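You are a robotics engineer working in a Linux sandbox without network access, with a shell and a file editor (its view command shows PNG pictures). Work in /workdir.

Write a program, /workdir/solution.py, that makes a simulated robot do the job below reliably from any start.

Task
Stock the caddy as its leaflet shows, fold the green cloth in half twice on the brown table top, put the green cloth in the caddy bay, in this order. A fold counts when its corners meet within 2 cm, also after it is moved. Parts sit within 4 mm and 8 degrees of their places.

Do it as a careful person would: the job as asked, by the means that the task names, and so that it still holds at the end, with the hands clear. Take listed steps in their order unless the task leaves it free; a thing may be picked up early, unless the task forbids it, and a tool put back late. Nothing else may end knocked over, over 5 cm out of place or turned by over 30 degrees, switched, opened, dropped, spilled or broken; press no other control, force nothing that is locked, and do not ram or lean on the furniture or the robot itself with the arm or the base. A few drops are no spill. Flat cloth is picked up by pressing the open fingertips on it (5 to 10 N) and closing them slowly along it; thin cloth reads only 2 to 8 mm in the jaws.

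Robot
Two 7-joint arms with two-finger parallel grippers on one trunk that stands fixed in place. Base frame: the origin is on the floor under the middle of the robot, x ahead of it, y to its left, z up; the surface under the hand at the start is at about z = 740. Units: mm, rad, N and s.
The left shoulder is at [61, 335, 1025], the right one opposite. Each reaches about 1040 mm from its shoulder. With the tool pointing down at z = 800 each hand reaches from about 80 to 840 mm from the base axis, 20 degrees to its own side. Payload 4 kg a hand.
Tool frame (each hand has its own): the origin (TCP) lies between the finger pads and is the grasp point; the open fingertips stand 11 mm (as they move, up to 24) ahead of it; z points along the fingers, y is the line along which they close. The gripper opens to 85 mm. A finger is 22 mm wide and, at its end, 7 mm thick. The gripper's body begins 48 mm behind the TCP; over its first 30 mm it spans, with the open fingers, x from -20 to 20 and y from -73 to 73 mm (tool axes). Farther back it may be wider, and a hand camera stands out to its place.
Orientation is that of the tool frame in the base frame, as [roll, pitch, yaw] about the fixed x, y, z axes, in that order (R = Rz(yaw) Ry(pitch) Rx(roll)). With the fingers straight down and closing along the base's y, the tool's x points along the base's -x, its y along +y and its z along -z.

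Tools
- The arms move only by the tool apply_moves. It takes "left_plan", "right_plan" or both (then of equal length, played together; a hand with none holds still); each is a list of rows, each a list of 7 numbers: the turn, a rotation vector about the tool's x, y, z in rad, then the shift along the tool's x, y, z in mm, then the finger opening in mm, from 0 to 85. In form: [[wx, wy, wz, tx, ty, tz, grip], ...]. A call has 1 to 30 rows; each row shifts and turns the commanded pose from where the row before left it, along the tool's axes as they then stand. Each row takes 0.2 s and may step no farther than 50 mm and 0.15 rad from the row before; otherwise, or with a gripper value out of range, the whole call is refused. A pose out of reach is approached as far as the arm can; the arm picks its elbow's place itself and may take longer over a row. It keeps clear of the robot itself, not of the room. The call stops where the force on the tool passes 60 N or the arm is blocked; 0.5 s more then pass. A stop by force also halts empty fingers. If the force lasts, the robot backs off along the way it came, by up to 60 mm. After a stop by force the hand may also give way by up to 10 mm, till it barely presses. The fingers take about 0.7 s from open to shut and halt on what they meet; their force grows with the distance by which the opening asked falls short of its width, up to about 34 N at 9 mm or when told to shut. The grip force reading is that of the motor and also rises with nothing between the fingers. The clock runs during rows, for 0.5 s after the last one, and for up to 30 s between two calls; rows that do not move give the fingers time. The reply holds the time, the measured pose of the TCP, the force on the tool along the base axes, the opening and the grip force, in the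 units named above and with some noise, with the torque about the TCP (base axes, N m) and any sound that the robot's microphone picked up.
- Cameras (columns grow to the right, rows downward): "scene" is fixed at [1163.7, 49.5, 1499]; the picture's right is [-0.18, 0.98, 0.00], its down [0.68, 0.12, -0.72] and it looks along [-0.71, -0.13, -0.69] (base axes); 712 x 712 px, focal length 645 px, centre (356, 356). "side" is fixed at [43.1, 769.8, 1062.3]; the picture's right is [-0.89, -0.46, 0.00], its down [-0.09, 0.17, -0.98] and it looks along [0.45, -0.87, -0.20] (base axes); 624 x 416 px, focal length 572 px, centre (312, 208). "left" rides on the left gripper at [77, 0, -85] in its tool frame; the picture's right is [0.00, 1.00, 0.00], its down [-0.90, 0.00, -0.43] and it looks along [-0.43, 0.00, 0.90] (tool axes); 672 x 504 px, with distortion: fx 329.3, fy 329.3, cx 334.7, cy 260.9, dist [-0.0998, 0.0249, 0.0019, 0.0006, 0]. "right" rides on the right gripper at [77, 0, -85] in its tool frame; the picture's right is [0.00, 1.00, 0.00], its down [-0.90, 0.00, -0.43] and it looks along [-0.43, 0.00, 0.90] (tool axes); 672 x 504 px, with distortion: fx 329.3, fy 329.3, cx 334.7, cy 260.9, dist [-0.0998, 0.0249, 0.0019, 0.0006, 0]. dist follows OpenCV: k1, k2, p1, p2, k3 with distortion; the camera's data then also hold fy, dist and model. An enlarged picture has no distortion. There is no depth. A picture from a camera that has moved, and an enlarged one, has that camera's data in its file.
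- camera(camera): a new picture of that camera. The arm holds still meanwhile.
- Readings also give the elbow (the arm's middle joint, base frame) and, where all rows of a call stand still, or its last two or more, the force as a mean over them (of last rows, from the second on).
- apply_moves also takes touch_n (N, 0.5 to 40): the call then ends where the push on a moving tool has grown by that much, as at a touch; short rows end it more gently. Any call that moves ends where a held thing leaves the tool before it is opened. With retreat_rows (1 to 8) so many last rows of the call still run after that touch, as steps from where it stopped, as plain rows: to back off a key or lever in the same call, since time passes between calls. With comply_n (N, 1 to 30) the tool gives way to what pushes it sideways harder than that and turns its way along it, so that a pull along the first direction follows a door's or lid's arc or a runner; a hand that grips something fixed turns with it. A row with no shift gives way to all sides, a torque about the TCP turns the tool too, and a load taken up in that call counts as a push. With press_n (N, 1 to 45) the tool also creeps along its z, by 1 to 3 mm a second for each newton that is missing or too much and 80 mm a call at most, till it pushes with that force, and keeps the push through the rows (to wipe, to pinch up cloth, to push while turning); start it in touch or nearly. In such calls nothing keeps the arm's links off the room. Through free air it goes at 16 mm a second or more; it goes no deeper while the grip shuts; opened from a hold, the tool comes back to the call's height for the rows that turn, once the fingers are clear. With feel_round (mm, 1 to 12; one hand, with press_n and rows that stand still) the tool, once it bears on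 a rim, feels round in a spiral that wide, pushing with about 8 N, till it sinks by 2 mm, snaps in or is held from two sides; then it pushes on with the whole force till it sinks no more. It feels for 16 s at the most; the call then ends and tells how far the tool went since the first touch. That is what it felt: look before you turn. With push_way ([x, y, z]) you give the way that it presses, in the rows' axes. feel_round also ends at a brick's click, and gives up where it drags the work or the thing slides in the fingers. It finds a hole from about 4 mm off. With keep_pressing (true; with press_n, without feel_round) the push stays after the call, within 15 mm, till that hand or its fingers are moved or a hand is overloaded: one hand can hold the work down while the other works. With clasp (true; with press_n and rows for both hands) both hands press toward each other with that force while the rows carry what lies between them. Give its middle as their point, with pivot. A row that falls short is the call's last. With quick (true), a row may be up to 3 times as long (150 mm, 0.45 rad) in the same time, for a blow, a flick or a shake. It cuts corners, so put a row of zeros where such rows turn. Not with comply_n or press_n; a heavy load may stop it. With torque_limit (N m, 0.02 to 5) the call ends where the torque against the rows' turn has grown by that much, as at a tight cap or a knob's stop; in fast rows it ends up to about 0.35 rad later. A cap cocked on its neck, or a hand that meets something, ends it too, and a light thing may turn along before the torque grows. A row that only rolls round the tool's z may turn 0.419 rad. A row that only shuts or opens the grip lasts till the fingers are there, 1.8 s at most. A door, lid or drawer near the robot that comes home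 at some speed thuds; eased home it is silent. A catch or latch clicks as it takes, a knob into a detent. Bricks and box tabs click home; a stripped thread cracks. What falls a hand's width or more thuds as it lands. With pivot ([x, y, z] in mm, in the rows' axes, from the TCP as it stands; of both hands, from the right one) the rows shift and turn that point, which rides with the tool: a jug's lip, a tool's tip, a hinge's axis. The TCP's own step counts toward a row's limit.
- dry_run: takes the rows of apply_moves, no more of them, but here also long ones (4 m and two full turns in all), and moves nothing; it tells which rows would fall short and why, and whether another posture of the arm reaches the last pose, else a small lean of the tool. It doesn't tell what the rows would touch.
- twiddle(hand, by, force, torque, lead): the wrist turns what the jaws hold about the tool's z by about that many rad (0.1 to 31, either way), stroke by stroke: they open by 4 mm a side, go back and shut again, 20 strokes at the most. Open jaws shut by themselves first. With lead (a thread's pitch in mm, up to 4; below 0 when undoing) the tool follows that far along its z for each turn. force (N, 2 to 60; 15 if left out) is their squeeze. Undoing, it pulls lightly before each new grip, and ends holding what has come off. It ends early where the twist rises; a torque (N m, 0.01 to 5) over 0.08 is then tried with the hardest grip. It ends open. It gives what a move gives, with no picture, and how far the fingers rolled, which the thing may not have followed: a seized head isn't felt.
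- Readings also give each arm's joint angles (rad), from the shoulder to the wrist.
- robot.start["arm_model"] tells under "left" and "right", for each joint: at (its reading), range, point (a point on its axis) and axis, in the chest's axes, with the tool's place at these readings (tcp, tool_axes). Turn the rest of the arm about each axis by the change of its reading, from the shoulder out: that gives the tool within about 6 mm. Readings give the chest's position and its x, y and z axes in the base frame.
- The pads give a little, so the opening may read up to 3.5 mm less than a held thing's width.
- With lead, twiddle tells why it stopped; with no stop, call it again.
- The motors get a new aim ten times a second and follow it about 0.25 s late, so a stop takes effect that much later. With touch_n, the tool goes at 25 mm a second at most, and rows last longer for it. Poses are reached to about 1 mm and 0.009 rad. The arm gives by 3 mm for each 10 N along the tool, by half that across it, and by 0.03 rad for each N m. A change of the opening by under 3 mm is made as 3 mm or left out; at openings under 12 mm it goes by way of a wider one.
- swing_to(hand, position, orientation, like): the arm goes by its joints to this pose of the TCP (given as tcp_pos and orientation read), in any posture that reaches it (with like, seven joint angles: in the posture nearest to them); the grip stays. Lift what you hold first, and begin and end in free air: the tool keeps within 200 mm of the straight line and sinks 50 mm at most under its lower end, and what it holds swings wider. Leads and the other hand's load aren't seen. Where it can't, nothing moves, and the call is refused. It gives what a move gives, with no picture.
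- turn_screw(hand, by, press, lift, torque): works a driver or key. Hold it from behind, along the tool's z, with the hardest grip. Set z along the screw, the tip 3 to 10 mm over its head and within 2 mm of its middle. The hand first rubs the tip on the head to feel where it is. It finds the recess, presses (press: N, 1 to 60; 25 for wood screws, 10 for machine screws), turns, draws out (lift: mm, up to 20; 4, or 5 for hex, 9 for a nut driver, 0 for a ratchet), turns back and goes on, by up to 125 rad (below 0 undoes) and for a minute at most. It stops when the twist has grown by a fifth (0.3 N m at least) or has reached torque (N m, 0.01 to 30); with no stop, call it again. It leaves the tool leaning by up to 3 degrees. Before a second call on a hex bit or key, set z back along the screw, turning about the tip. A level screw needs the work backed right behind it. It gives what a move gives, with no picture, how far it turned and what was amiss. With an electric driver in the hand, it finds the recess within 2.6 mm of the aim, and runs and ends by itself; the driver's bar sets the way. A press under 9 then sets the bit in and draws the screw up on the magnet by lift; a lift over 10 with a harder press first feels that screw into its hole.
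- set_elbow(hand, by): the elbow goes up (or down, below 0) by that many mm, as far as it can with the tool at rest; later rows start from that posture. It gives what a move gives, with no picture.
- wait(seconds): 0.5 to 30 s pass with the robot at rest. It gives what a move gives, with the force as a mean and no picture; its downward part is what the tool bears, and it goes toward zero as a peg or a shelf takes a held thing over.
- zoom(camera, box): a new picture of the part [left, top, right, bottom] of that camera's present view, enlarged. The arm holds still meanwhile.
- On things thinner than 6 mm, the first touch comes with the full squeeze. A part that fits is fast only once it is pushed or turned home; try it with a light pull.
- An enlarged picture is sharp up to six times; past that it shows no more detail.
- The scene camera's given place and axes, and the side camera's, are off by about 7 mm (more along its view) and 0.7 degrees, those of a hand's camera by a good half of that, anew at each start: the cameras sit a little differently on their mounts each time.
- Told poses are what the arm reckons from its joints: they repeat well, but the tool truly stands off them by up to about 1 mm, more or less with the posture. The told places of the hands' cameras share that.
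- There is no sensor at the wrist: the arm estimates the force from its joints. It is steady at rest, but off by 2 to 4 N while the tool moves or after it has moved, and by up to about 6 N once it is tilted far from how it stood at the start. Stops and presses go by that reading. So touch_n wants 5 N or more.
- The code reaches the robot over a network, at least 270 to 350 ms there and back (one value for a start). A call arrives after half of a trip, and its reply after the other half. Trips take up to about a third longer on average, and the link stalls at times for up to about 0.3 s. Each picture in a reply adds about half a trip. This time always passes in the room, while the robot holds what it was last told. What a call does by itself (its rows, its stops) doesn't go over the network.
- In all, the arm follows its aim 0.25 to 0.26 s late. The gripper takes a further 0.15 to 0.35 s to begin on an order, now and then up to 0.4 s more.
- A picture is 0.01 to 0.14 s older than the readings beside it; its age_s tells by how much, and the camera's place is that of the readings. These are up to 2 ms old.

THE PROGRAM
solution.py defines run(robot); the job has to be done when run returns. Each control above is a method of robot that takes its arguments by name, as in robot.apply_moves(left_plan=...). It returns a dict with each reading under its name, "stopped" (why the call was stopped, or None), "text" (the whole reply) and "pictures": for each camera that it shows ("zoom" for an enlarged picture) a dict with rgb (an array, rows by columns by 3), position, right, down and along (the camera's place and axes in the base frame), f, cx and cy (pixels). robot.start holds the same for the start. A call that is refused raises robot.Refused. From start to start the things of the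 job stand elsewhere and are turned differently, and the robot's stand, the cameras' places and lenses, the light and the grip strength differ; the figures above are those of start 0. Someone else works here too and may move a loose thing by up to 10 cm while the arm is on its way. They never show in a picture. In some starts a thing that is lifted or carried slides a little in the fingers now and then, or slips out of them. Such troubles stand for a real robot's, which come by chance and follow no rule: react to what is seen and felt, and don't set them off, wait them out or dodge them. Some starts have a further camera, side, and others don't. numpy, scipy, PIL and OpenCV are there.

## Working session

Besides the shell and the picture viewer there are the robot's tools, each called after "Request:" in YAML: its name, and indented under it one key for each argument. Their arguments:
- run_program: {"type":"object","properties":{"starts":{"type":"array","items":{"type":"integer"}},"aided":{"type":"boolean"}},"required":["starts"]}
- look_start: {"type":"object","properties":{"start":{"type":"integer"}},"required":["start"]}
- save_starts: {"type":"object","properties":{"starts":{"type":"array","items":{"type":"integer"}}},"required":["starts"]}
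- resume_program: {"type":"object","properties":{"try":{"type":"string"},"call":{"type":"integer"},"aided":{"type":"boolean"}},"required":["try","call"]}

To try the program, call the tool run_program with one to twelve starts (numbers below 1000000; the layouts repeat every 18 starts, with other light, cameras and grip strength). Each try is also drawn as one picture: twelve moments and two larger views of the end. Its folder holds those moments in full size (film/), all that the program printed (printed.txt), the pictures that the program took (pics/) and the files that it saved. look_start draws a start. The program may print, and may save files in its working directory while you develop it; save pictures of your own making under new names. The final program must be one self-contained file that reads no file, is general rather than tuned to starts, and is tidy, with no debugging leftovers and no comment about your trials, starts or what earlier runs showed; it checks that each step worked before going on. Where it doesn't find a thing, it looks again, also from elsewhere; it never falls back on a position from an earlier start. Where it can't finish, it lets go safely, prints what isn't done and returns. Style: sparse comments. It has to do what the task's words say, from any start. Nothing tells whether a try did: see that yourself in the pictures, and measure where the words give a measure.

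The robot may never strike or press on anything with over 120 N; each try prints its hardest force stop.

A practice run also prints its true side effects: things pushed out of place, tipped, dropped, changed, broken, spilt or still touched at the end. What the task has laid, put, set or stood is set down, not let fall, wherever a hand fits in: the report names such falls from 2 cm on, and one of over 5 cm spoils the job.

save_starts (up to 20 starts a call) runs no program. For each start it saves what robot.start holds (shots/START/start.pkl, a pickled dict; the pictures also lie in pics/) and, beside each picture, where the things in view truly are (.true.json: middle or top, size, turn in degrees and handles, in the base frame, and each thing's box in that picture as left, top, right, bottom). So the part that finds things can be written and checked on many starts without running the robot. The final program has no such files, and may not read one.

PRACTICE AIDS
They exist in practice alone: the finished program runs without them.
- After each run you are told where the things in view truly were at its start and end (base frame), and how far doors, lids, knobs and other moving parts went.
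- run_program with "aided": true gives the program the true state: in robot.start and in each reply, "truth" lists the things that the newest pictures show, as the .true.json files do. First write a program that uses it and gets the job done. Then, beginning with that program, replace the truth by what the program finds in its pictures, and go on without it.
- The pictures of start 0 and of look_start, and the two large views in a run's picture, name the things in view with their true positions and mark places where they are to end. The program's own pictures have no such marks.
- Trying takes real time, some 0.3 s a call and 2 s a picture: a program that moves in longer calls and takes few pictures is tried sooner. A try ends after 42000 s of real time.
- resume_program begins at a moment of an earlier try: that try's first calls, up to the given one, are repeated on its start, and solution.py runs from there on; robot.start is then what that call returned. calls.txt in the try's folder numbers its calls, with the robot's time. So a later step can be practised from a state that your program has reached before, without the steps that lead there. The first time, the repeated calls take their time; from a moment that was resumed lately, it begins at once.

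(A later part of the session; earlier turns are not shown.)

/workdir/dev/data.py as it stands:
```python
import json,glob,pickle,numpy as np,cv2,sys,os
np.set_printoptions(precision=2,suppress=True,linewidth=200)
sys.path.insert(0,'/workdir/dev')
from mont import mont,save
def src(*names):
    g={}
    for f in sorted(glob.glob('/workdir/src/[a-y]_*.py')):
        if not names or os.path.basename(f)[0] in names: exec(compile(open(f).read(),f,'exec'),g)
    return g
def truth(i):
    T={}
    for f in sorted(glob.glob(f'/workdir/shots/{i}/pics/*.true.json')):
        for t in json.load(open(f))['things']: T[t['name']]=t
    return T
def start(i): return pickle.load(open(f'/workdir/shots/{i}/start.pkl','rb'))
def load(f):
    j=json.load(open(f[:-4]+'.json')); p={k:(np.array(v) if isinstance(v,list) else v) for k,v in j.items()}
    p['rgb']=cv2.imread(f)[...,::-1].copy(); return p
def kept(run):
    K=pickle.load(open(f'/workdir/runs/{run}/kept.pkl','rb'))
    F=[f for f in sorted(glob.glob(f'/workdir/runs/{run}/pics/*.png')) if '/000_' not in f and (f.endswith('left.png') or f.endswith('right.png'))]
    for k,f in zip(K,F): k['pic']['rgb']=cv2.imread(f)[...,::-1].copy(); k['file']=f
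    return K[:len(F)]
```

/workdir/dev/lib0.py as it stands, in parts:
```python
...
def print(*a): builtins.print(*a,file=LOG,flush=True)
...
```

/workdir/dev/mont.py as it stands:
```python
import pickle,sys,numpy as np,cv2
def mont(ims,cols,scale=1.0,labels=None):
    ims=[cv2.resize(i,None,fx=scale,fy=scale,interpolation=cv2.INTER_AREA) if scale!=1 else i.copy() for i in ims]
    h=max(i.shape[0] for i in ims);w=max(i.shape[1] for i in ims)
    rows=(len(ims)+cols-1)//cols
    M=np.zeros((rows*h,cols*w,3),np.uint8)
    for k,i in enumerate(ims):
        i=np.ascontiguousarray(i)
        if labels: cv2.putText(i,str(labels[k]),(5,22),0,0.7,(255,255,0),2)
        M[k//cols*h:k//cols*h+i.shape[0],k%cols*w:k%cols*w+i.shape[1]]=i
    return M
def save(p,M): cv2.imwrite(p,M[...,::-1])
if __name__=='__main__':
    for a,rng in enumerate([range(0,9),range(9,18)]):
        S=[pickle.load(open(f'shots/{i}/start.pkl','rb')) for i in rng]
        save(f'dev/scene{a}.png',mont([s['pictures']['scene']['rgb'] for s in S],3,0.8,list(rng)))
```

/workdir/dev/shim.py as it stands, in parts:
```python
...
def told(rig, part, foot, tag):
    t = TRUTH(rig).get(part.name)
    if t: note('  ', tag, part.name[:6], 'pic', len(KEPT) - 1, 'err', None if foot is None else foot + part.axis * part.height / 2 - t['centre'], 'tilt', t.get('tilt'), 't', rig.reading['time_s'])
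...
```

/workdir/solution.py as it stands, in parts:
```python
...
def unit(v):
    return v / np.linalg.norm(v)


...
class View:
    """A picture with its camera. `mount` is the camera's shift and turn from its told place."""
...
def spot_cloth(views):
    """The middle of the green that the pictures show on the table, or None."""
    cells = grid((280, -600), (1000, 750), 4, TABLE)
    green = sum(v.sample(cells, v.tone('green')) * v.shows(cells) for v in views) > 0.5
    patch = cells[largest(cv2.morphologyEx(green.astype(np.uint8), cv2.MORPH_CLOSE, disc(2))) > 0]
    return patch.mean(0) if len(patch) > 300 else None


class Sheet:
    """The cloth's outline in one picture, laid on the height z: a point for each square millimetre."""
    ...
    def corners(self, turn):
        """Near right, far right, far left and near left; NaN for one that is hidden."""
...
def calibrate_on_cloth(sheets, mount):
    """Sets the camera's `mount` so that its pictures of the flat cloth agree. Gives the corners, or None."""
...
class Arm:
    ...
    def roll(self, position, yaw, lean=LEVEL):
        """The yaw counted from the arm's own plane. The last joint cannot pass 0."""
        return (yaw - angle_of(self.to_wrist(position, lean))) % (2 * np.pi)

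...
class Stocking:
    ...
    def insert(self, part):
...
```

```bash
cd /workdir && cat src/f_stock.py; sed -n 30,110p src/c_caddy.py
```

```text
# ---------------------------------------------------------------- stocking

def hand_points(grip):
    """Points on the outside of the fingers, the gripper and its camera, in the tool frame."""
    tip, half = tip_reach(grip), grip / 2
    finger = [(11, half + 8, tip), (11, half + 11, tip - 18), (12, half + 16, tip - 35), (16, half + 27, tip - 48),
              (20, 63 + grip / 8, -52)]
    side = [*np.linspace(finger[:-1], finger[1:], 4)[1:].reshape(-1, 3), finger[0], (11, half, tip),
            (20, 63 + grip / 8, -80), (20, 30, -48)]
    points = [np.multiply(p, (x, y, 1)) for p in side for x in (-1, 0, 1) for y in (-1, 1)]
    points += [(*p[:2], z) for p in 45 * ring(12) for z in (-80, -120)]
    points += [(x, y, -72) for x in (45, 65, 95) for y in (-46, -23, 0, 23, 46)]
    return np.array(points, float)


def clearance(points, posts):
    """Least distance of the points from upright cylinders (place, radius, top)."""
    return min([np.maximum(np.hypot(*(points[:, :2] - place[:2]).T) - radius, points[:, 2] - top).min()
                for place, radius, top in posts] + [99.0])


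def upright_tilt(axis):
    """How far the hand leans, away from its camera, when a part with this axis in the tool frame is upright."""
    return np.arctan2(axis[0], -axis[2])


def resting_tilt(axis):
    """The tilt at which the hand sets such a part down: upright if it can lean that far, else lying."""
    if abs(axis[1]) > 0.7:
        return 0.0
    tilt = upright_tilt(axis)
    return tilt if abs(tilt) < 0.7 else wrap(tilt + np.pi / 2, np.pi)


class Stocking:
    """Finds the caddy and the parts and seats them, with the right hand. `held` is (foot, axis) in the tool frame."""
    LEEWAY = 18  # Room under a carried part: enough if it slides in the fingers, little to fall if it slips out.

    def __init__(self, rig):
        self.rig, self.arm, self.parts = rig, rig.right, leaflet_parts()
        self.caddy, self.held, self.span, self.misses = None, None, 0, 0

    def views_round(self, place):
        turns = (-1, 0, 1) if self.arm.pose()[3] < np.pi else (1, 0, -1)
        return [self.arm.look_at(place - 35 * k * Y, np.pi + k * np.pi / 2, 400) for k in turns]

    def survey(self):
        """Finds the caddy and the parts beside it, and sets the hand camera's mount by the caddy."""
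        arm, views = self.arm, self.rig.start_views()
        self.rig.left.swing(self.rig.left.home)
        older = [view for view in views if view.mount is arm.mount]
        guess = spot_caddy(older) or spot_caddy(views)
        arm.swing(arm.vantage(guess.centre if guess else arm.position, np.pi, 400))
        for attempt in range(4):
            views = self.views_round((guess.centre if guess else at((560, -300 + 150 * attempt), 0)) + 95 * Y)
            guess = spot_caddy(views)
            self.caddy = guess and fit_caddy(guess, views + older, (14, 8, 4, 3), arm.mount)
            if self.caddy:
                self.spot_parts(views)
                for part in self.parts:
                    if part.foot is None:
                        self.find(part)
                return
            arm.mount[:], older = 0, []
            guess = guess or spot_caddy(self.rig.fixed_views())
        raise Failed('the caddy was not found')

    def refit(self, views, guess=None):
        """Sharpens the caddy's place; tells whether the pictures show it where it was, or where guessed."""
        covers = [part.body(part.foot, part.axis, 3) for part in self.parts if part.foot is not None]
        caddy = fit_caddy(guess or self.caddy, views, (14, 8, 4, 3) if guess else (5, 3, 2), covers=covers)
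        note('  caddy', caddy and caddy.point(-127, 0, 0) - self.caddy.point(-127, 0, 0))  #dev
        if caddy:
            self.caddy = caddy
            for part in self.parts:
                part.foot = caddy.point(*part.seat) if part.seated else part.foot
        return caddy is not None

    def follow(self, views):
        """As refit, but also takes up a caddy that was moved."""
        return self.refit(views) or self.refit(views, spot_caddy(views))

    def find_caddy(self):
        for offset in (0, 150 * Y, -150 * Y):
            views = self.views_round(self.caddy.centre + offset)
            if self.refit(views, spot_caddy(views)):
                return
        raise Failed('the caddy was not found again')

    def spot_parts(self, views):
        """Notes where the pictures show the parts that are still loose; gives those."""
        poses = {part: spot_part(views, part, self.caddy) for part in self.parts if not part.seated}
        for part, pose in poses.items():
            part.foot, part.axis = pose or (part.foot, part.axis)
            told(self.rig, part, pose and pose[0], f'spot {pose and pose[1]}')  #dev
        return [part for part, pose in poses.items() if pose]

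    def find(self, part):
        """Looks for the part where it was last seen, and then over the rest of the table."""
        places = [self.caddy.centre + offset for offset in (150 * Y, 0, 330 * Y, -200 * Y)]
        for place in places if part.foot is None else [part.foot, *places]:
            views = self.views_round(place)
            if not self.follow(views):
                self.find_caddy()
            if part in self.spot_parts(views):
                return
        raise Failed(f'the {part.name} was not found')

    def posts(self, but):
        """What stands on the table and on the caddy."""
        posts = [(self.caddy.point(*Caddy.PEG, 0), 8, Caddy.PEG_TOP)]
        for part in self.parts:
            if part is not but and part.foot is not None:
                top = part.body(part.foot, part.axis)[:, 2].max()
                posts += [(part.foot + k * part.height * part.axis, part.radius, top) for k in (0, 0.5, 1)]
        return posts

    def room(self, part, position, yaw, lean, grip):
        """How much room the hand has in this pose."""
        points = position + hand_points(grip) @ attitude(yaw, lean).T
        own, outside = self.caddy.own(points), self.caddy.outside(points)
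        inside = np.min([own[:, 0] - Caddy.BAY[0], Caddy.BAY[1] - own[:, 0], Caddy.BAY[2] - abs(own[:, 1])], 0)
        above = 2 * (own[:, 2] - np.where(own[:, 0] < Caddy.BAY[0] - 8, Caddy.BLOCK, Caddy.RIM))
        # The leaflet may stand right behind a far part, leaning back.
        behind = max(part.body(part.foot, part.axis, 8)[:, 0].max(), self.caddy.centre[0] + Caddy.HALF[0] + 20)
        return min(clearance(points, self.posts(part)), np.max([outside, inside, above], 0).min(),
                   (behind + 0.4 * (points[:, 2] - TABLE) - points[:, 0]).min())

    def ready(self, part):
        """Whether the part stands so that it can go straight to its seat."""
        return part.axis[2] >= 0.999 and not self.caddy.raised(part.foot)

    def grasps(self, part):
        """Ways to take the part: the TCP's place, the yaw, the tilt and the span between the jaws."""
        across = 2 * part.radius
        if part.standing:
            tip = part.foot + part.hold * part.axis
            for yaw, tilt in product(np.arange(24) * np.pi / 12, np.arange(-4, 5) * 0.15):
                yield tip + Z * (tip_reach(across) * np.cos(tilt) + 11 * abs(tilt)), yaw, tilt, across
            return
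        quarters, shifts = (range(4), (0, -1, 1)) if part.axis[2] < 0.25 else ((0, 2), (0, 1, 1.6))
        ways = list(product(quarters, np.arange(-2, 3) * 0.25, shifts))
        # To stand a lying part up the hand leans far over its top, and there is room for that only toward the right.
        for quarter, tilt, shift in ways + [(0, 0.95, 0)] * bool(part.axis[1] < -0.8):
            yaw, span = angle_of(part.axis) + quarter * np.pi / 2, part.height if quarter % 2 else across
            along = attitude(yaw, tilt * heading(yaw))[:, 2]
            aside = 4 * heading(yaw) if quarter % 2 else 9 * part.axis
            tip = part.foot + part.axis * part.height / 2 + 8 * along + shift * aside
            tip[2] = max(tip[2], part.body(part.foot, part.axis)[:, 2].min() + 5 + 11 * np.sin(abs(tilt)))
            yield tip - tip_reach(span) * along, yaw, tilt, span

    def seat_poses(self, part, held, height):
        """The hand's poses at the seat (room, place, yaw, lean) that it also reaches this much higher."""
        for yaw in self.caddy.pose[2] + np.arange(0, 2 * np.pi, np.pi / 8):
            lean = upright_tilt(held[1]) * heading(yaw)
            position = self.caddy.point(*part.seat) - attitude(yaw, lean) @ held[0]
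            if self.arm.reaches(position + height * Z, yaw, lean) and self.arm.reaches(position, yaw, lean):
                yield self.room(part, position, yaw, lean, 2 * part.radius + 14), position, yaw, lean

    def best_grasp(self, part):
        """The one with most room, or None. The hand leans only as far as the reach asks, or to stand the part up."""
        options, at_seat = [], {}
        for position, yaw, tilt, span in self.grasps(part):
            lean = tilt * heading(yaw)
            held = np.array([part.foot - position, part.axis]) @ attitude(yaw, lean)
            if self.arm.reaches(position + 60 * Z, yaw, lean) and -0.65 < resting_tilt(held[1]) < 0.9:
                room = self.room(part, position, yaw, lean, min(span + 18, 85))
                stands = -held[1][2] > 0.78 and room > 4
                turn = abs(self.arm.roll(position, yaw, lean) - np.pi)
                merit = min(room, 20) + 40 * stands - 25 * abs(tilt) - 12 * (span == part.height) - turn
                if self.ready(part):
                    if tilt not in at_seat:
                        at_seat[tilt] = max([pose[0] for pose in self.seat_poses(part, held, 100)], default=-9)
                    merit += 5 * min(at_seat[tilt], 6)
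                options += [(merit, position, yaw, tilt, span)] * bool(room > 3)
        note('  grasp merit', options and round(max(o[0] for o in options)), {round(k, 2): round(v) for k, v in at_seat.items()})  #dev
        return max(options, key=lambda o: o[0])[1:] if options else None

    def nudge(self, part):
        """Draws the part away from the caddy's walls with the shut fingertips on top of it."""
        arm, caddy, middle = self.arm, self.caddy, part.foot + 0.45 * part.height * part.axis
        own, top = caddy.own(middle)[:2], middle[2] + (0.55 * part.height if part.standing else part.radius)
        high = part.body(part.foot, part.axis)[:, 2].max() + 25 - top
        out = own - np.clip(own, np.negative(Caddy.HALF), Caddy.HALF)
        way = unit(caddy.axes[:, :2] @ out if out.any() else at(caddy.bay - middle, 0))
        goal = at(middle, top + tip_reach(0))
        yaws = [yaw for yaw in angle_of(way) + np.arange(4) * np.pi / 2 if arm.reaches(goal + 65 * Z, yaw)]
        if not yaws:
            raise Failed(f'the {part.name} is out of reach')
        yaw = max(yaws, key=lambda a: min(self.room(part, goal, a, LEVEL, 0), 6) + 9 * abs(heading(a) @ way))
        arm.fly(goal + high * Z, yaw, grip=0)
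        arm.go(dict(to=goal - 8 * Z), touch_n=6, step=3)
        note('nudge', arm.position - goal, arm.read('contact_force'), way)  #dev
        arm.go(dict(by=22 * way), dict(by=40 * Z), step=5)

    def seat_yaw(self, part):
        """The yaw with most room at the part's seat."""
        options = []
        for room, position, yaw, lean in self.seat_poses(part, self.held, 80):
            inward = -heading(yaw) @ unit(self.caddy.centre - at(position, 0))
            options.append((min(room, 18) + 3 * inward - abs(self.arm.roll(position, yaw, lean) - np.pi), yaw))
        if not options:
            raise Mishap(f'the seat of the {part.name} is out of reach')
        return max(options)[1]

    def measure(self, view, part, reaches):
        """Sharpens the part's place; tells whether the picture shows it there."""
        mark = part.foot + part.mark_middle * part.axis

        def placing(x):
            axis = rotation(x[2] * Z) @ part.axis
            return mark + at(x, 0) - part.mark_middle * axis, axis

        swing = 0.01 if part.shows_axis else 1e-4
        foot, axis, agree = fit_part([view], part, placing, np.array([2, 2, swing]) * reaches[0], reaches)
        told(self.rig, part, foot, f'measure {agree:.2f} {evidence(view, part, foot, axis):.2f}')  #dev
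        if agree > 0.3:
            part.foot, part.axis = foot, axis
        # A lying part may hide most of its mark behind its body.
        return agree > 0.3 and evidence(view, part, foot, axis) > (0.3 if part.standing else 0.1)

    def pick(self, part, position, yaw, tilt, span):
        arm, self.span = self.arm, span
        lean, middle = tilt * heading(yaw), part.height / 2
        offset = position - part.foot - middle * part.axis
        above = Z * (part.body(part.foot, part.axis)[:, 2].max() + 18 + tip_reach(self.span) - position[2])
        arm.fly(arm.pulled_in(at(position, CRUISE), lean), yaw, lean, grip=min(self.span + 18, 85))
        view, seat = arm.look(), self.caddy.point(*part.seat)
        if self.follow([view]) and dist(self.caddy.point(*part.seat), seat) > 8:
            raise Mishap('the caddy is not where it was')
        for close in (False, True):
            if not self.measure(arm.look() if close else view, part, (4, 2.5, 1.5) if close else (9, 5, 2.5)):
                raise Mishap(f'the {part.name} is not where it was')
            position = part.foot + middle * part.axis + offset
            arm.go(dict(to=position + above))
        if arm.go(dict(to=position + above - 10 * Z), dict(to=position), touch_n=12):
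            raise Mishap(f'the hand met something on its way to the {part.name}')
        arm.go(dict(grip=self.span - 7), rest=2)
        note('grip', part.name, arm.width, arm.read('finger_force'), 'tilt', round(tilt, 2), 'yaw', round(yaw, 2))  #dev
        self.check_held(part)
        view = arm.look()
        self.measure(view, part, (3, 2, 1.5))
        self.note_held(view, part)

    def holding(self):
        return -4.5 < self.arm.width - self.span < 4

    def check_held(self, part):
        if not self.holding():
            raise Mishap(f'the {part.name} is not in the jaws')

    def note_held(self, view, part):
        self.held = (part.foot - self.arm.position) @ self.arm.axes, part.axis @ self.arm.axes
        part.in_camera = view.local(part.foot), part.axis @ view.pose()[1]

    def in_hand(self, view, part):
        """Notes how the part now sits in the jaws: as before, unless the picture clearly shows that it slid."""
        self.check_held(part)
        (eye, axes), grasp, across = view.pose(), self.arm.position, self.arm.axes[:, 1]
        foot, axis = eye + axes @ part.in_camera[0], axes @ part.in_camera[1]

        def fit(sunk, tipped):
            def placing(x):
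                turn = rotation((tipped + x[2]) * part.shows_axis * across)
                return grasp + turn @ (foot - grasp) - (sunk + x[0]) * Z + x[1] * np.cross(across, Z), turn @ axis
            return fit_part([view], part, placing, np.array([4, 3, 0.05]), (3, 2, 1.5))

        now = fit(0, 0)
        for tips in ([0], np.arange(-3, 4) * 0.1)[:1 + part.shows_axis]:
            if now[2] < 0.7:
                best = max((fit(sunk, tipped) for sunk in range(0, 21, 3) for tipped in tips),
                           key=lambda f: f[2] - np.linalg.norm(f[0] - foot) / 200)
                now = best if best[2] > now[2] + 0.15 else now
        note('  in hand', (now[0] - foot) @ self.arm.axes, 57 * (now[1] - axis), round(now[2], 2), self.arm.width)  #dev
        part.foot, part.axis = now[:2] if now[2] > 0.7 and np.linalg.norm(now[0] - foot) > 2 else (foot, axis)
        told(self.rig, part, part.foot, 'held')  #dev
        self.note_held(view, part)

    def ground(self, part, points):
        """The least height at which to pass each of these places."""
        heights = np.where(self.caddy.outside(points) < 12, Caddy.RIM + self.LEEWAY, TABLE + 9)
        for place, radius, top in self.posts(part):
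            near = np.linalg.norm((points - place)[..., :2], axis=-1) < radius + 11
            heights = np.maximum(heights, (top + self.LEEWAY) * near)
        return heights

    def carry(self, part, foot, yaw, tilt):
        """Takes the held part's foot to that place by the lowest way: straight, or round by the bay."""
        arm, lean = self.arm, tilt * heading(yaw)
        start = arm.pose()
        end = arm.changed(start, dict(to=foot - attitude(yaw, lean) @ self.held[0], yaw=yaw, lean=lean))
        core = np.linspace(self.held[0], self.held[0] + part.height * self.held[1], 5)
        points, shares = np.r_[hand_points(self.span), part.body(*self.held), core], np.linspace(0, 1, 41)[:, None]

        def route(bow, turned):
            poses = start + (end - start) * np.where(np.arange(8) < 3, shares, np.minimum(shares / turned, 1))
            poses[:, :3] += bow * np.sin(np.pi * shares ** 1.5) * self.caddy.axes[:, 0]
            way = np.array([at(p, 0) + points @ attitude(p[3], p[4:7]).T for p in poses])
            poses[:, 2] = maximum_filter1d((self.ground(part, way) - way[..., 2]).max(1), 9)
            return poses[::4]

        def cost(poses):
            legs = np.diff(poses, axis=0)
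            rows = np.maximum(np.linalg.norm(legs[:, :3], axis=1) / 35, np.linalg.norm(legs[:, 3:7], axis=1) / 0.14)
            reached = all(arm.reaches(p[:3], p[3], p[4:7]) for p in poses[1:-1])
            return not reached, rows @ (poses[1:, 2] - TABLE - np.linalg.norm(self.held[0]) + 10) ** 2

        poses = min((route(*way) for way in product((0, 40, 80, 120, 160), (0.5, 1))), key=cost)
        note('  route', *(poses[:, 2] - TABLE - np.linalg.norm(self.held[0])).astype(int))  #dev
        arm.go(*[dict(to=p[:3], yaw=p[3], lean=p[4:7]) for p in (*poses, end)], step=35)

    def line_up(self, part):
        """Brings the part over its seat, until a picture shows both as they were thought to be."""
        confirmed = False
        for _ in range(5):
            held, above = self.held, self.caddy.point(*part.seat[:2], max(part.entry, Caddy.RIM) + self.LEEWAY)
            self.carry(part, above, self.seat_yaw(part), upright_tilt(held[1]))
            view = self.arm.look()
            self.in_hand(view, part)
            if not (self.follow([view]) or confirmed):
                self.find_caddy()
                confirmed = dist(self.caddy.point(*part.seat), above) < 2
            elif (dist(self.caddy.point(*part.seat), above) < 6 and np.linalg.norm(self.held[0] - held[0]) < 4
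                  and abs(upright_tilt(self.held[1]) - upright_tilt(held[1])) < 0.07):
                return
        raise Mishap(f'the {part.name} could not be lined up with its seat')

    def insert(self, part):
        arm, seat = self.arm, self.caddy.point(*part.seat)
        goal, depth = seat - arm.axes @ self.held[0], part.entry - seat[2]
        arm.go(dict(to=goal + Z * (depth + 5)))
        self.check_held(part)
        touched = arm.go(dict(to=goal + Z * (depth + 3)), dict(to=goal), touch_n=8, step=4)
        note('  down', touched, arm.position - goal, arm.read('contact_force'))  #dev
        self.check_held(part)
        if touched and arm.position[2] - goal[2] > 5:
            self.rig.play({arm: [[0] * 6 + [arm.grip]] * 3}, press_n=10, feel_round=3,
                          push_way=(-Z @ arm.axes).tolist())
            note('  felt', arm.position - goal)  #dev
        return arm.position[2] - goal[2] < min(depth - 4, 12)

    def release(self, part):
        part.foot, part.axis = self.arm.position + self.arm.axes @ self.held[0], self.arm.axes @ self.held[1]
        self.held = None
        self.arm.go(dict(grip=min(self.span + 12, 85)))
        self.arm.go(dict(by=Z * (part.height - part.hold + 25)))

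    def set_in_bay(self, part):
        """Sets the held part down in the bay: upright if it can be, else lying with its top toward the right."""
        middle, tilt = self.caddy.bay, resting_tilt(self.held[1])
        axes = {yaw: attitude(yaw, tilt * heading(yaw)) @ self.held[1] for yaw in np.pi * np.linspace(1.5, 0.5, 5)}
        yaw = min(axes, key=lambda a: (not self.arm.reaches(middle + 90 * Z, a, tilt * heading(a)),
                                       round(2 * axes[a][1])))
        foot = middle - at(part.height / 2 * axes[yaw], part.body(np.zeros(3), axes[yaw])[:, 2].min())
        self.carry(part, foot + 40 * Z, yaw, tilt)
        self.arm.go(dict(by=-20 * Z))
        self.arm.go(dict(by=-24 * Z), touch_n=7, step=4)
        self.release(part)

    def sits(self, view, part):
        self.refit([view])
        seat = self.caddy.point(*part.seat)
        foot, _, agree = fit_part([view], part, lambda x: (seat + x, Z), np.array([4, 4, 0.7]), (3, 2, 1.5))
        told(self.rig, part, foot, f'sits {agree:.2f} {foot - seat}')  #dev
        return agree > 0.4 and dist(foot, seat) < 4 and -9 < foot[2] - seat[2] < 6

    def advance(self, part):
        """One round with the part: seats it, or first stands it in the bay if it fell. Tells whether it then sits."""
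        if part.axis[2] > 0.9 and dist(part.foot + part.mark_middle * part.axis, self.caddy.point(*part.seat)) < 10:
            if self.sits(self.arm.look_at(part.foot, self.caddy.pose[2] + np.pi, 240), part):
                return True
        grasp = self.best_grasp(part)
        self.misses += 1
        if grasp is None or self.misses % 3 == 0:
            self.nudge(part)
            return False
        self.pick(part, *grasp)
        self.misses = 0
        if not self.ready(part):
            self.set_in_bay(part)
            return False
        for _ in range(3):
            self.line_up(part)
            if self.insert(part):
                self.release(part)
                return self.sits(self.arm.look(), part)
        raise Mishap(f'the {part.name} does not go into its seat')

    def let_go(self, part):
        """Frees the hand after a mishap; a part that it still holds is set down first."""
        if self.held is not None and self.holding():
            self.set_in_bay(part)
        self.held = None
        self.arm.go(dict(grip=min(self.span + 18, 85)))

    def stock(self, part):
        for attempt in range(20):
            try:
                if attempt or part.foot is None:
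                    self.let_go(part)
                    self.find(part)
                if self.advance(part):
                    part.seated, part.foot, part.axis = True, self.caddy.point(*part.seat), Z
                    return
            except Mishap as mishap:
                note('MISHAP', mishap)  #dev
                self.arm.look(); self.rig.fixed_views()  #dev
                continue
        self.let_go(part)
        raise Failed(f'the {part.name} could not be seated')

        """Which points lie over the walls or the block."""
        outside = self.outside(points)
        return (outside < 4) & ((outside > -11) | (self.own(points)[..., 0] < self.BAY[0]))

    def floor(self, point, radius):
        """The height of what bears a round thing at this place."""
        if self.outside(point) > 0:
            return TABLE
        own = self.own(point)
        sunk = own[0] > self.BAY[0] or any(dist(own, hole) < hole[2] - radius + 5 for hole in self.HOLES)
        return self.FLOOR if sunk else self.BLOCK

    def outline(self, view):
        """Points on the border of the blue paint as the camera sees it, with their outward normals."""
        (length, width), (near, far, inner) = self.HALF, self.BAY
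        sides = [((-length, -85), (-length, 85), (-1, 0), self.BLOCK), ((length, -85), (length, 85), (1, 0), self.RIM),
                 ((near, -70), (near, 70), (1, 0), self.RIM), ((far, -70), (far, 70), (-1, 0), self.RIM)]
        for s in (1, -1):
            sides += [((-75, s * width), (150, s * width), (0, s), self.RIM),
                      ((-155, s * width), (-105, s * width), (0, s), self.BLOCK),
                      ((-65, s * inner), (135, s * inner), (0, -s), self.RIM)]
        rows = [[*p, *n, top, self.FLOOR] for a, b, n, top in sides for p in np.linspace(a, b, 12)]
        rows += [[x + r * n[0], y + r * n[1], -n[0], -n[1], self.BLOCK, self.BLOCK]
                 for x, y, r in self.HOLES for n in ring(32)]
        rows = np.array(rows)
        points, normals = rows[:, :2] @ self.axes.T[:2] + self.centre, rows[:, 2:4] @ self.axes.T[:2]
        facing = ((view.told - points) * normals).sum(1) > 0
        points[:, 2] = np.where(facing, rows[:, 5], rows[:, 4])
        return points + normals * view.local(points)[:, 2:] * 0.2 / view.focal[0], normals


def spot_caddy(views):
    """Matches the caddy's plan against the blue in the pictures."""
    cells = grid((200, -750), (1050, 600), 4, 764)
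    blue = sum(v.sample(cells, v.tone('blue')) * v.shows(cells) for v in views).astype(np.float32)
    patch = grid((-216, -216), (217, 217), 4, 0)
    best = (0, None)
    for turn in np.arange(0, 2 * np.pi, 0.06):
        trial = Caddy(0, 0, turn)
        paint = trial.raised(patch)
        kernel = paint - 0.6 * (~paint & (trial.outside(patch) < 22))
        score = cv2.filter2D(blue, -1, (kernel / paint.sum()).astype(np.float32), borderType=cv2.BORDER_CONSTANT)
        k = np.unravel_index(np.argmax(score), score.shape)
        if score[k] > best[0]:
            best = (score[k], Caddy(*cells[k][:2], turn))
    return best[1] if best[0] > 0.3 else None


def fit_caddy(caddy, views, reaches, mount=None, covers=()):
    """Snaps the caddy to the pictures' edges, and with it the camera's `mount` if given. None if it won't fit."""
    free = 3 if mount is None else 9
    images = [v.contrast('blue') for v in views]
    for reach in reaches:
        found, expected = [], 0
        for view, image in zip(views, images):
            points, normals = caddy.outline(view)
            shown = view.shows(points) & ~view.hidden(points, covers)
            hits, sound = view.edges(points, normals, image, reach, 18)
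            sound &= shown
            expected += ((normals[shown] @ caddy.axes)[:, :2] ** 2).sum(0)
            found.append((view, view.local(hits[sound]), caddy.own(points[sound]), normals[sound] @ caddy.axes))
        if sum(len(f[1]) for f in found) < 20:
            return None

        def misses(x):
            trial, shift = Caddy(*x[:3]), None if mount is None else x[3:]
            return np.concatenate([((trial.own(v.lift(rays, p[:, 2], shift)) - p) * n).sum(1)
                                   for v, rays, p, n in found] + [x[3:] / MOUNT_SPREAD[:free - 3]] * 4)

        start = caddy.pose if mount is None else np.r_[caddy.pose, mount]
        fit = least_squares(misses, start, loss='cauchy', f_scale=reach / 6,
                            x_scale=np.r_[3, 3, 0.02, MOUNT_SPREAD][:free])
        caddy = Caddy(*fit.x[:3])
        if mount is not None:
            mount[:] = fit.x[3:]
    normals = np.concatenate([f[3] for f in found])
    agreeing = (normals[abs(fit.fun[:len(normals)]) < 1.2, :2] ** 2).sum(0)
    return caddy if np.all(agreeing > np.maximum(0.55 * expected, 4)) else None
```

```bash
cd /workdir && cmp solution.py dev/final_058.py && cat > dev/t122.py <<'E'
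import sys; sys.path.insert(0,'dev')
from data import *
g=src(); g['note']=lambda *a:None; globals().update(g)
AL={498:14,499:11,500:13,501:10,502:16,503:10,504:13,505:19,506:8,507:7,508:14,509:10,510:13,511:11,512:14,513:10,514:10,515:10,516:10,517:11,518:11,519:12,520:9,521:8,534:7,535:13,536:15,537:6,538:7,539:11,540:10,541:15,542:11,543:9,544:12,545:6}
rows=[]
for r in sorted(sum((glob.glob(f'runs/{a}_*') for a in sys.argv[1:]),[])):
    n=int(r[-3:]); mount=np.zeros(6); flat=[]; strip=None
    for f in sorted(glob.glob(r+'/pics/*left.png'))[1:]:
        v=View(load(f),mount,85); p=spot_cloth([v])
        if p is None or v.told[2]<1030: continue
        try: s=Sheet(v,p)
        except Exception: continue
        k=round(np.log2(305*365/s.area))
        if k==0 and v.told[2]>1180: flat.append((v,p,f))
        if k==1: strip=(v,p,f)
    groups=[flat[-3:]]
    if len(flat)>=6:
        i=[i for i in range(1,len(flat)) if int(os.path.basename(flat[i][2])[:3])-int(os.path.basename(flat[i-1][2])[:3])>6]
        if i: groups=[flat[i[0]-3:i[0]]]+groups
    for G in groups:
        C=calibrate_on_cloth([Sheet(v,p) for v,p,_ in G],mount)
    s=Sheet(strip[0],strip[1],744); K=s.corners(0)
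    sides=np.linalg.norm(C-np.roll(C,-1,0),axis=1); ss=np.linalg.norm(K-np.roll(K,-1,0),axis=1)
    a=unit(K[2]-K[1]); skew=(K[1]+K[2]-K[0]-K[3])@a/2
    print(n,'%2d'%(n%18),'gap',AL.get(n),'mount',(mount*[1,1,1,57,57,57]).round(1),'flat',sides.round(1),'strip',ss.round(1),'skew %.1f'%skew,flush=True)
    rows.append([n,AL.get(n,np.nan),*mount,*sides,*ss,skew])
R=np.array(rows); np.save('dev/t122.npy',R); R=R[np.isfinite(R[:,1])]
print([round(np.corrcoef(R[:,1],R[:,k])[0,1],2) for k in range(2,R.shape[1])])
E
time python3 dev/t122.py 055 056 058
```

```text
498 12 gap 14 mount [-1.4  1.6 -9.8 -0.1 -0.1 -0. ] flat [305.3 364.8 304.5 365.2] strip [144.2 366.8 151.4 362.5] skew 12.2
499 13 gap 11 mount [-1.   1.  -8.2 -0.1  0.1  0.1] flat [305.3 365.  304.3 365.1] strip [150.7 367.  151.3 367.1] skew 14.7
500 14 gap 13 mount [-4.1  1.1 -0.2  0.1 -0.1 -0. ] flat [304.8 365.1 304.8 365.2] strip [148.4 367.  151.4 367. ] skew 14.1
501 15 gap 10 mount [1.2 2.1 0.6 0.2 0.2 0.1] flat [305.5 364.4 304.2 366.4] strip [152.1 369.5 151.4 367.1] skew 14.4
502 16 gap 16 mount [-1.6 -3.5 -3.8  0.3 -0.1 -0. ] flat [305.2 365.6 304.1 364.8] strip [152.  367.5 150.8 367.5] skew 15.3
503 17 gap 10 mount [-3.5  2.8  2.  -0.1 -0.2 -0.1] flat [305.1 364.9 304.8 365.2] strip [150.9 368.3 150.6 367.3] skew 15.3
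504  0 gap 13 mount [-5.9 -1.1 -1.4  0.3 -0.4 -0.1] flat [305.1 365.  304.4 365.3] strip [150.6 366.9 151.1 367.4] skew 14.9
505  1 gap 19 mount [-0.8 -1.1 -3.1  0.1  0.1  0.1] flat [305.5 364.8 305.5 364.8] strip [149.8 360.1 151.  363.7] skew 14.6
506  2 gap 8 mount [-0.4 -0.9  5.7 -0.1 -0.3 -0.1] flat [307.  364.7 304.5 365.4] strip [146.9 368.2 150.1 366. ] skew 14.1
507  3 gap 7 mount [ 1.1  3.2  3.4 -0.1  0.1  0. ] flat [305.2 364.8 304.4 365.6] strip [148.2 366.5 150.8 367.6] skew 14.8
508  4 gap 14 mount [ 0.2 -0.8 -0.7  0.2 -0.4 -0.1] flat [305.1 365.  304.6 365.1] strip [146.8 366.4 151.9 364.4] skew 13.0
509  5 gap 10 mount [-0.4 -1.3 -7.7  0.1  0.2  0.1] flat [305.4 364.9 304.4 365.1] strip [149.  367.7 150.6 369.3] skew 15.2
510  6 gap 13 mount [-2.8 -0.7 -9.8 -0.1 -0.  -0. ] flat [305.2 365.2 304.8 364.8] strip [151.3 368.1 151.2 368.1] skew 15.0
511  7 gap 11 mount [-1.3 -1.1 -0.5  0.1  0.1  0.1] flat [305.  365.1 304.6 365.2] strip [150.2 366.9 151.3 367.8] skew 14.7
512  8 gap 14 mount [-1.5  1.7  0.4 -0.1 -0.2 -0. ] flat [305.2 365.1 304.3 365.1] strip [151.7 366.1 151.4 367.5] skew 14.8
513  9 gap 10 mount [-2.4 -1.3 -0.1  0.   0.1  0.1] flat [305.  365.2 304.6 365.1] strip [148.2 366.6 151.8 365.8] skew 13.7
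514 10 gap 10 mount [-0.1 -1.3 -1.1  0.2 -0.2 -0.1] flat [305.4 365.  304.2 365.1] strip [149.1 366.9 151.  367.3] skew 14.4
515 11 gap 10 mount [ 0.  -2.8 -5.7  0.4 -0.  -0. ] flat [305.  365.2 304.6 365.1] strip [147.4 366.5 150.9 365.8] skew 13.9
516 12 gap 10 mount [-0.5  1.6  2.4 -0.1 -0.1 -0. ] flat [305.2 365.1 304.6 365. ] strip [151.6 365.8 151.5 367.7] skew 14.8
517 13 gap 11 mount [ 1.  -2.6  3.9  0.   0.2  0. ] flat [305.1 365.3 304.8 364.9] strip [144.6 367.  151.1 363.8] skew 13.0
518 14 gap 11 mount [ 2.8 -1.1 -2.6  0.1  0.2  0. ] flat [305.1 365.  304.6 365.2] strip [145.4 366.8 151.9 365.5] skew 12.6
519 15 gap 12 mount [-4.7  0.2 -1.6  0.  -0.   0. ] flat [305.3 364.6 303.8 366.1] strip [151.6 367.7 151.8 369.5] skew 14.4
520 16 gap 9 mount [-1.5  1.6  2.6 -0.   0.   0. ] flat [305.4 365.2 303.8 364.9] strip [151.4 366.8 151.3 367.1] skew 14.5
521 17 gap 8 mount [ 4.4 -0.3 -4.7 -0.   0.  -0. ] flat [305.4 365.1 304.4 364.9] strip [149.3 367.7 151.2 365.9] skew 14.0
534 12 gap 7 mount [-0.7 -1.6  0.4  0.1 -0.  -0. ] flat [305.  365.1 304.8 365.1] strip [146.  366.4 151.6 364.5] skew 12.9
535 13 gap 13 mount [-1.3  1.4  4.9 -0.1  0.   0. ] flat [305.1 365.3 304.8 364.8] strip [150.6 367.1 152.1 367.4] skew 14.6
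536 14 gap 15 mount [ 0.6 -0.7 -4.6 -0.1 -0.  -0. ] flat [305.7 365.2 304.4 364.8] strip [149.7 369.1 149.8 366.1] skew 13.8
537 15 gap 6 mount [-0.1  0.3 -0.9  0.1  0.  -0. ] flat [305.1 364.6 304.7 366.1] strip [147.4 367.2 152.4 365.7] skew 12.8
538 16 gap 7 mount [ 0.1  1.8  5.6 -0.  -0.1  0. ] flat [305.3 365.4 303.8 364.8] strip [148.1 367.3 150.8 367.8] skew 14.4
539 17 gap 11 mount [-1.1  0.3  4.8 -0.1 -0.1 -0. ] flat [305.2 365.2 304.7 364.9] strip [150.3 367.7 151.7 367.2] skew 14.6
540  0 gap 10 mount [-0.7  3.5 -4.2 -0.  -0.2 -0.1] flat [305.4 364.5 304.4 365.5] strip [146.7 367.2 151.3 368.1] skew 14.9
541  1 gap 15 mount [-0.3 -0.4  3.1 -0.3  0.   0. ] flat [305.8 364.8 305.8 364.8] strip [148.4 361.9 150.9 363.9] skew 14.5
542  2 gap 11 mount [-2.1 -0.7 -1.2  0.3 -0.2 -0.1] flat [306.3 365.  304.5 364.9] strip [146.1 367.1 151.3 367.1] skew 14.0
543  3 gap 9 mount [ 5.3  1.7  2.9 -0.7 -0.  -0. ] flat [305.1 364.9 304.8 365.2] strip [151.2 368.  151.8 366.7] skew 14.3
544  4 gap 12 mount [-2.1 -4.  11.9 -0.1 -0.1  0. ] flat [305.  365.5 304.6 365. ] strip [149.1 367.8 151.3 379.3] skew 20.6
545  5 gap 6 mount [-0.9  0.1 -5.9  0.  -0.1 -0. ] flat [304.9 365.  304.9 365.1] strip [144.1 367.7 150.9 366.2] skew 14.2
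[np.float64(-0.3), np.float64(-0.26), np.float64(-0.18), np.float64(0.08), np.float64(-0.11), np.float64(0.03), np.float64(0.05), np.float64(0.18), np.float64(0.29), np.float64(-0.33), np.float64(0.28), np.float64(-0.46), np.float64(-0.09), np.float64(-0.08), np.float64(0.12)]
real	1m52.447s
user	1m43.489s
sys	0m11.850s
```

```bash
cd /workdir; ls; cmp solution.py dev/final_058.py && echo same; wc -l solution.py; ls src
```

```text
__pycache__
dev
pics
runs
shots
solution.py
src
start0
same
1565 solution.py
a_head.py
b_view.py
c_caddy.py
d_parts.py
d_sheet.py
e_arm.py
f_stock.py
g_fold.py
h_main.py
```

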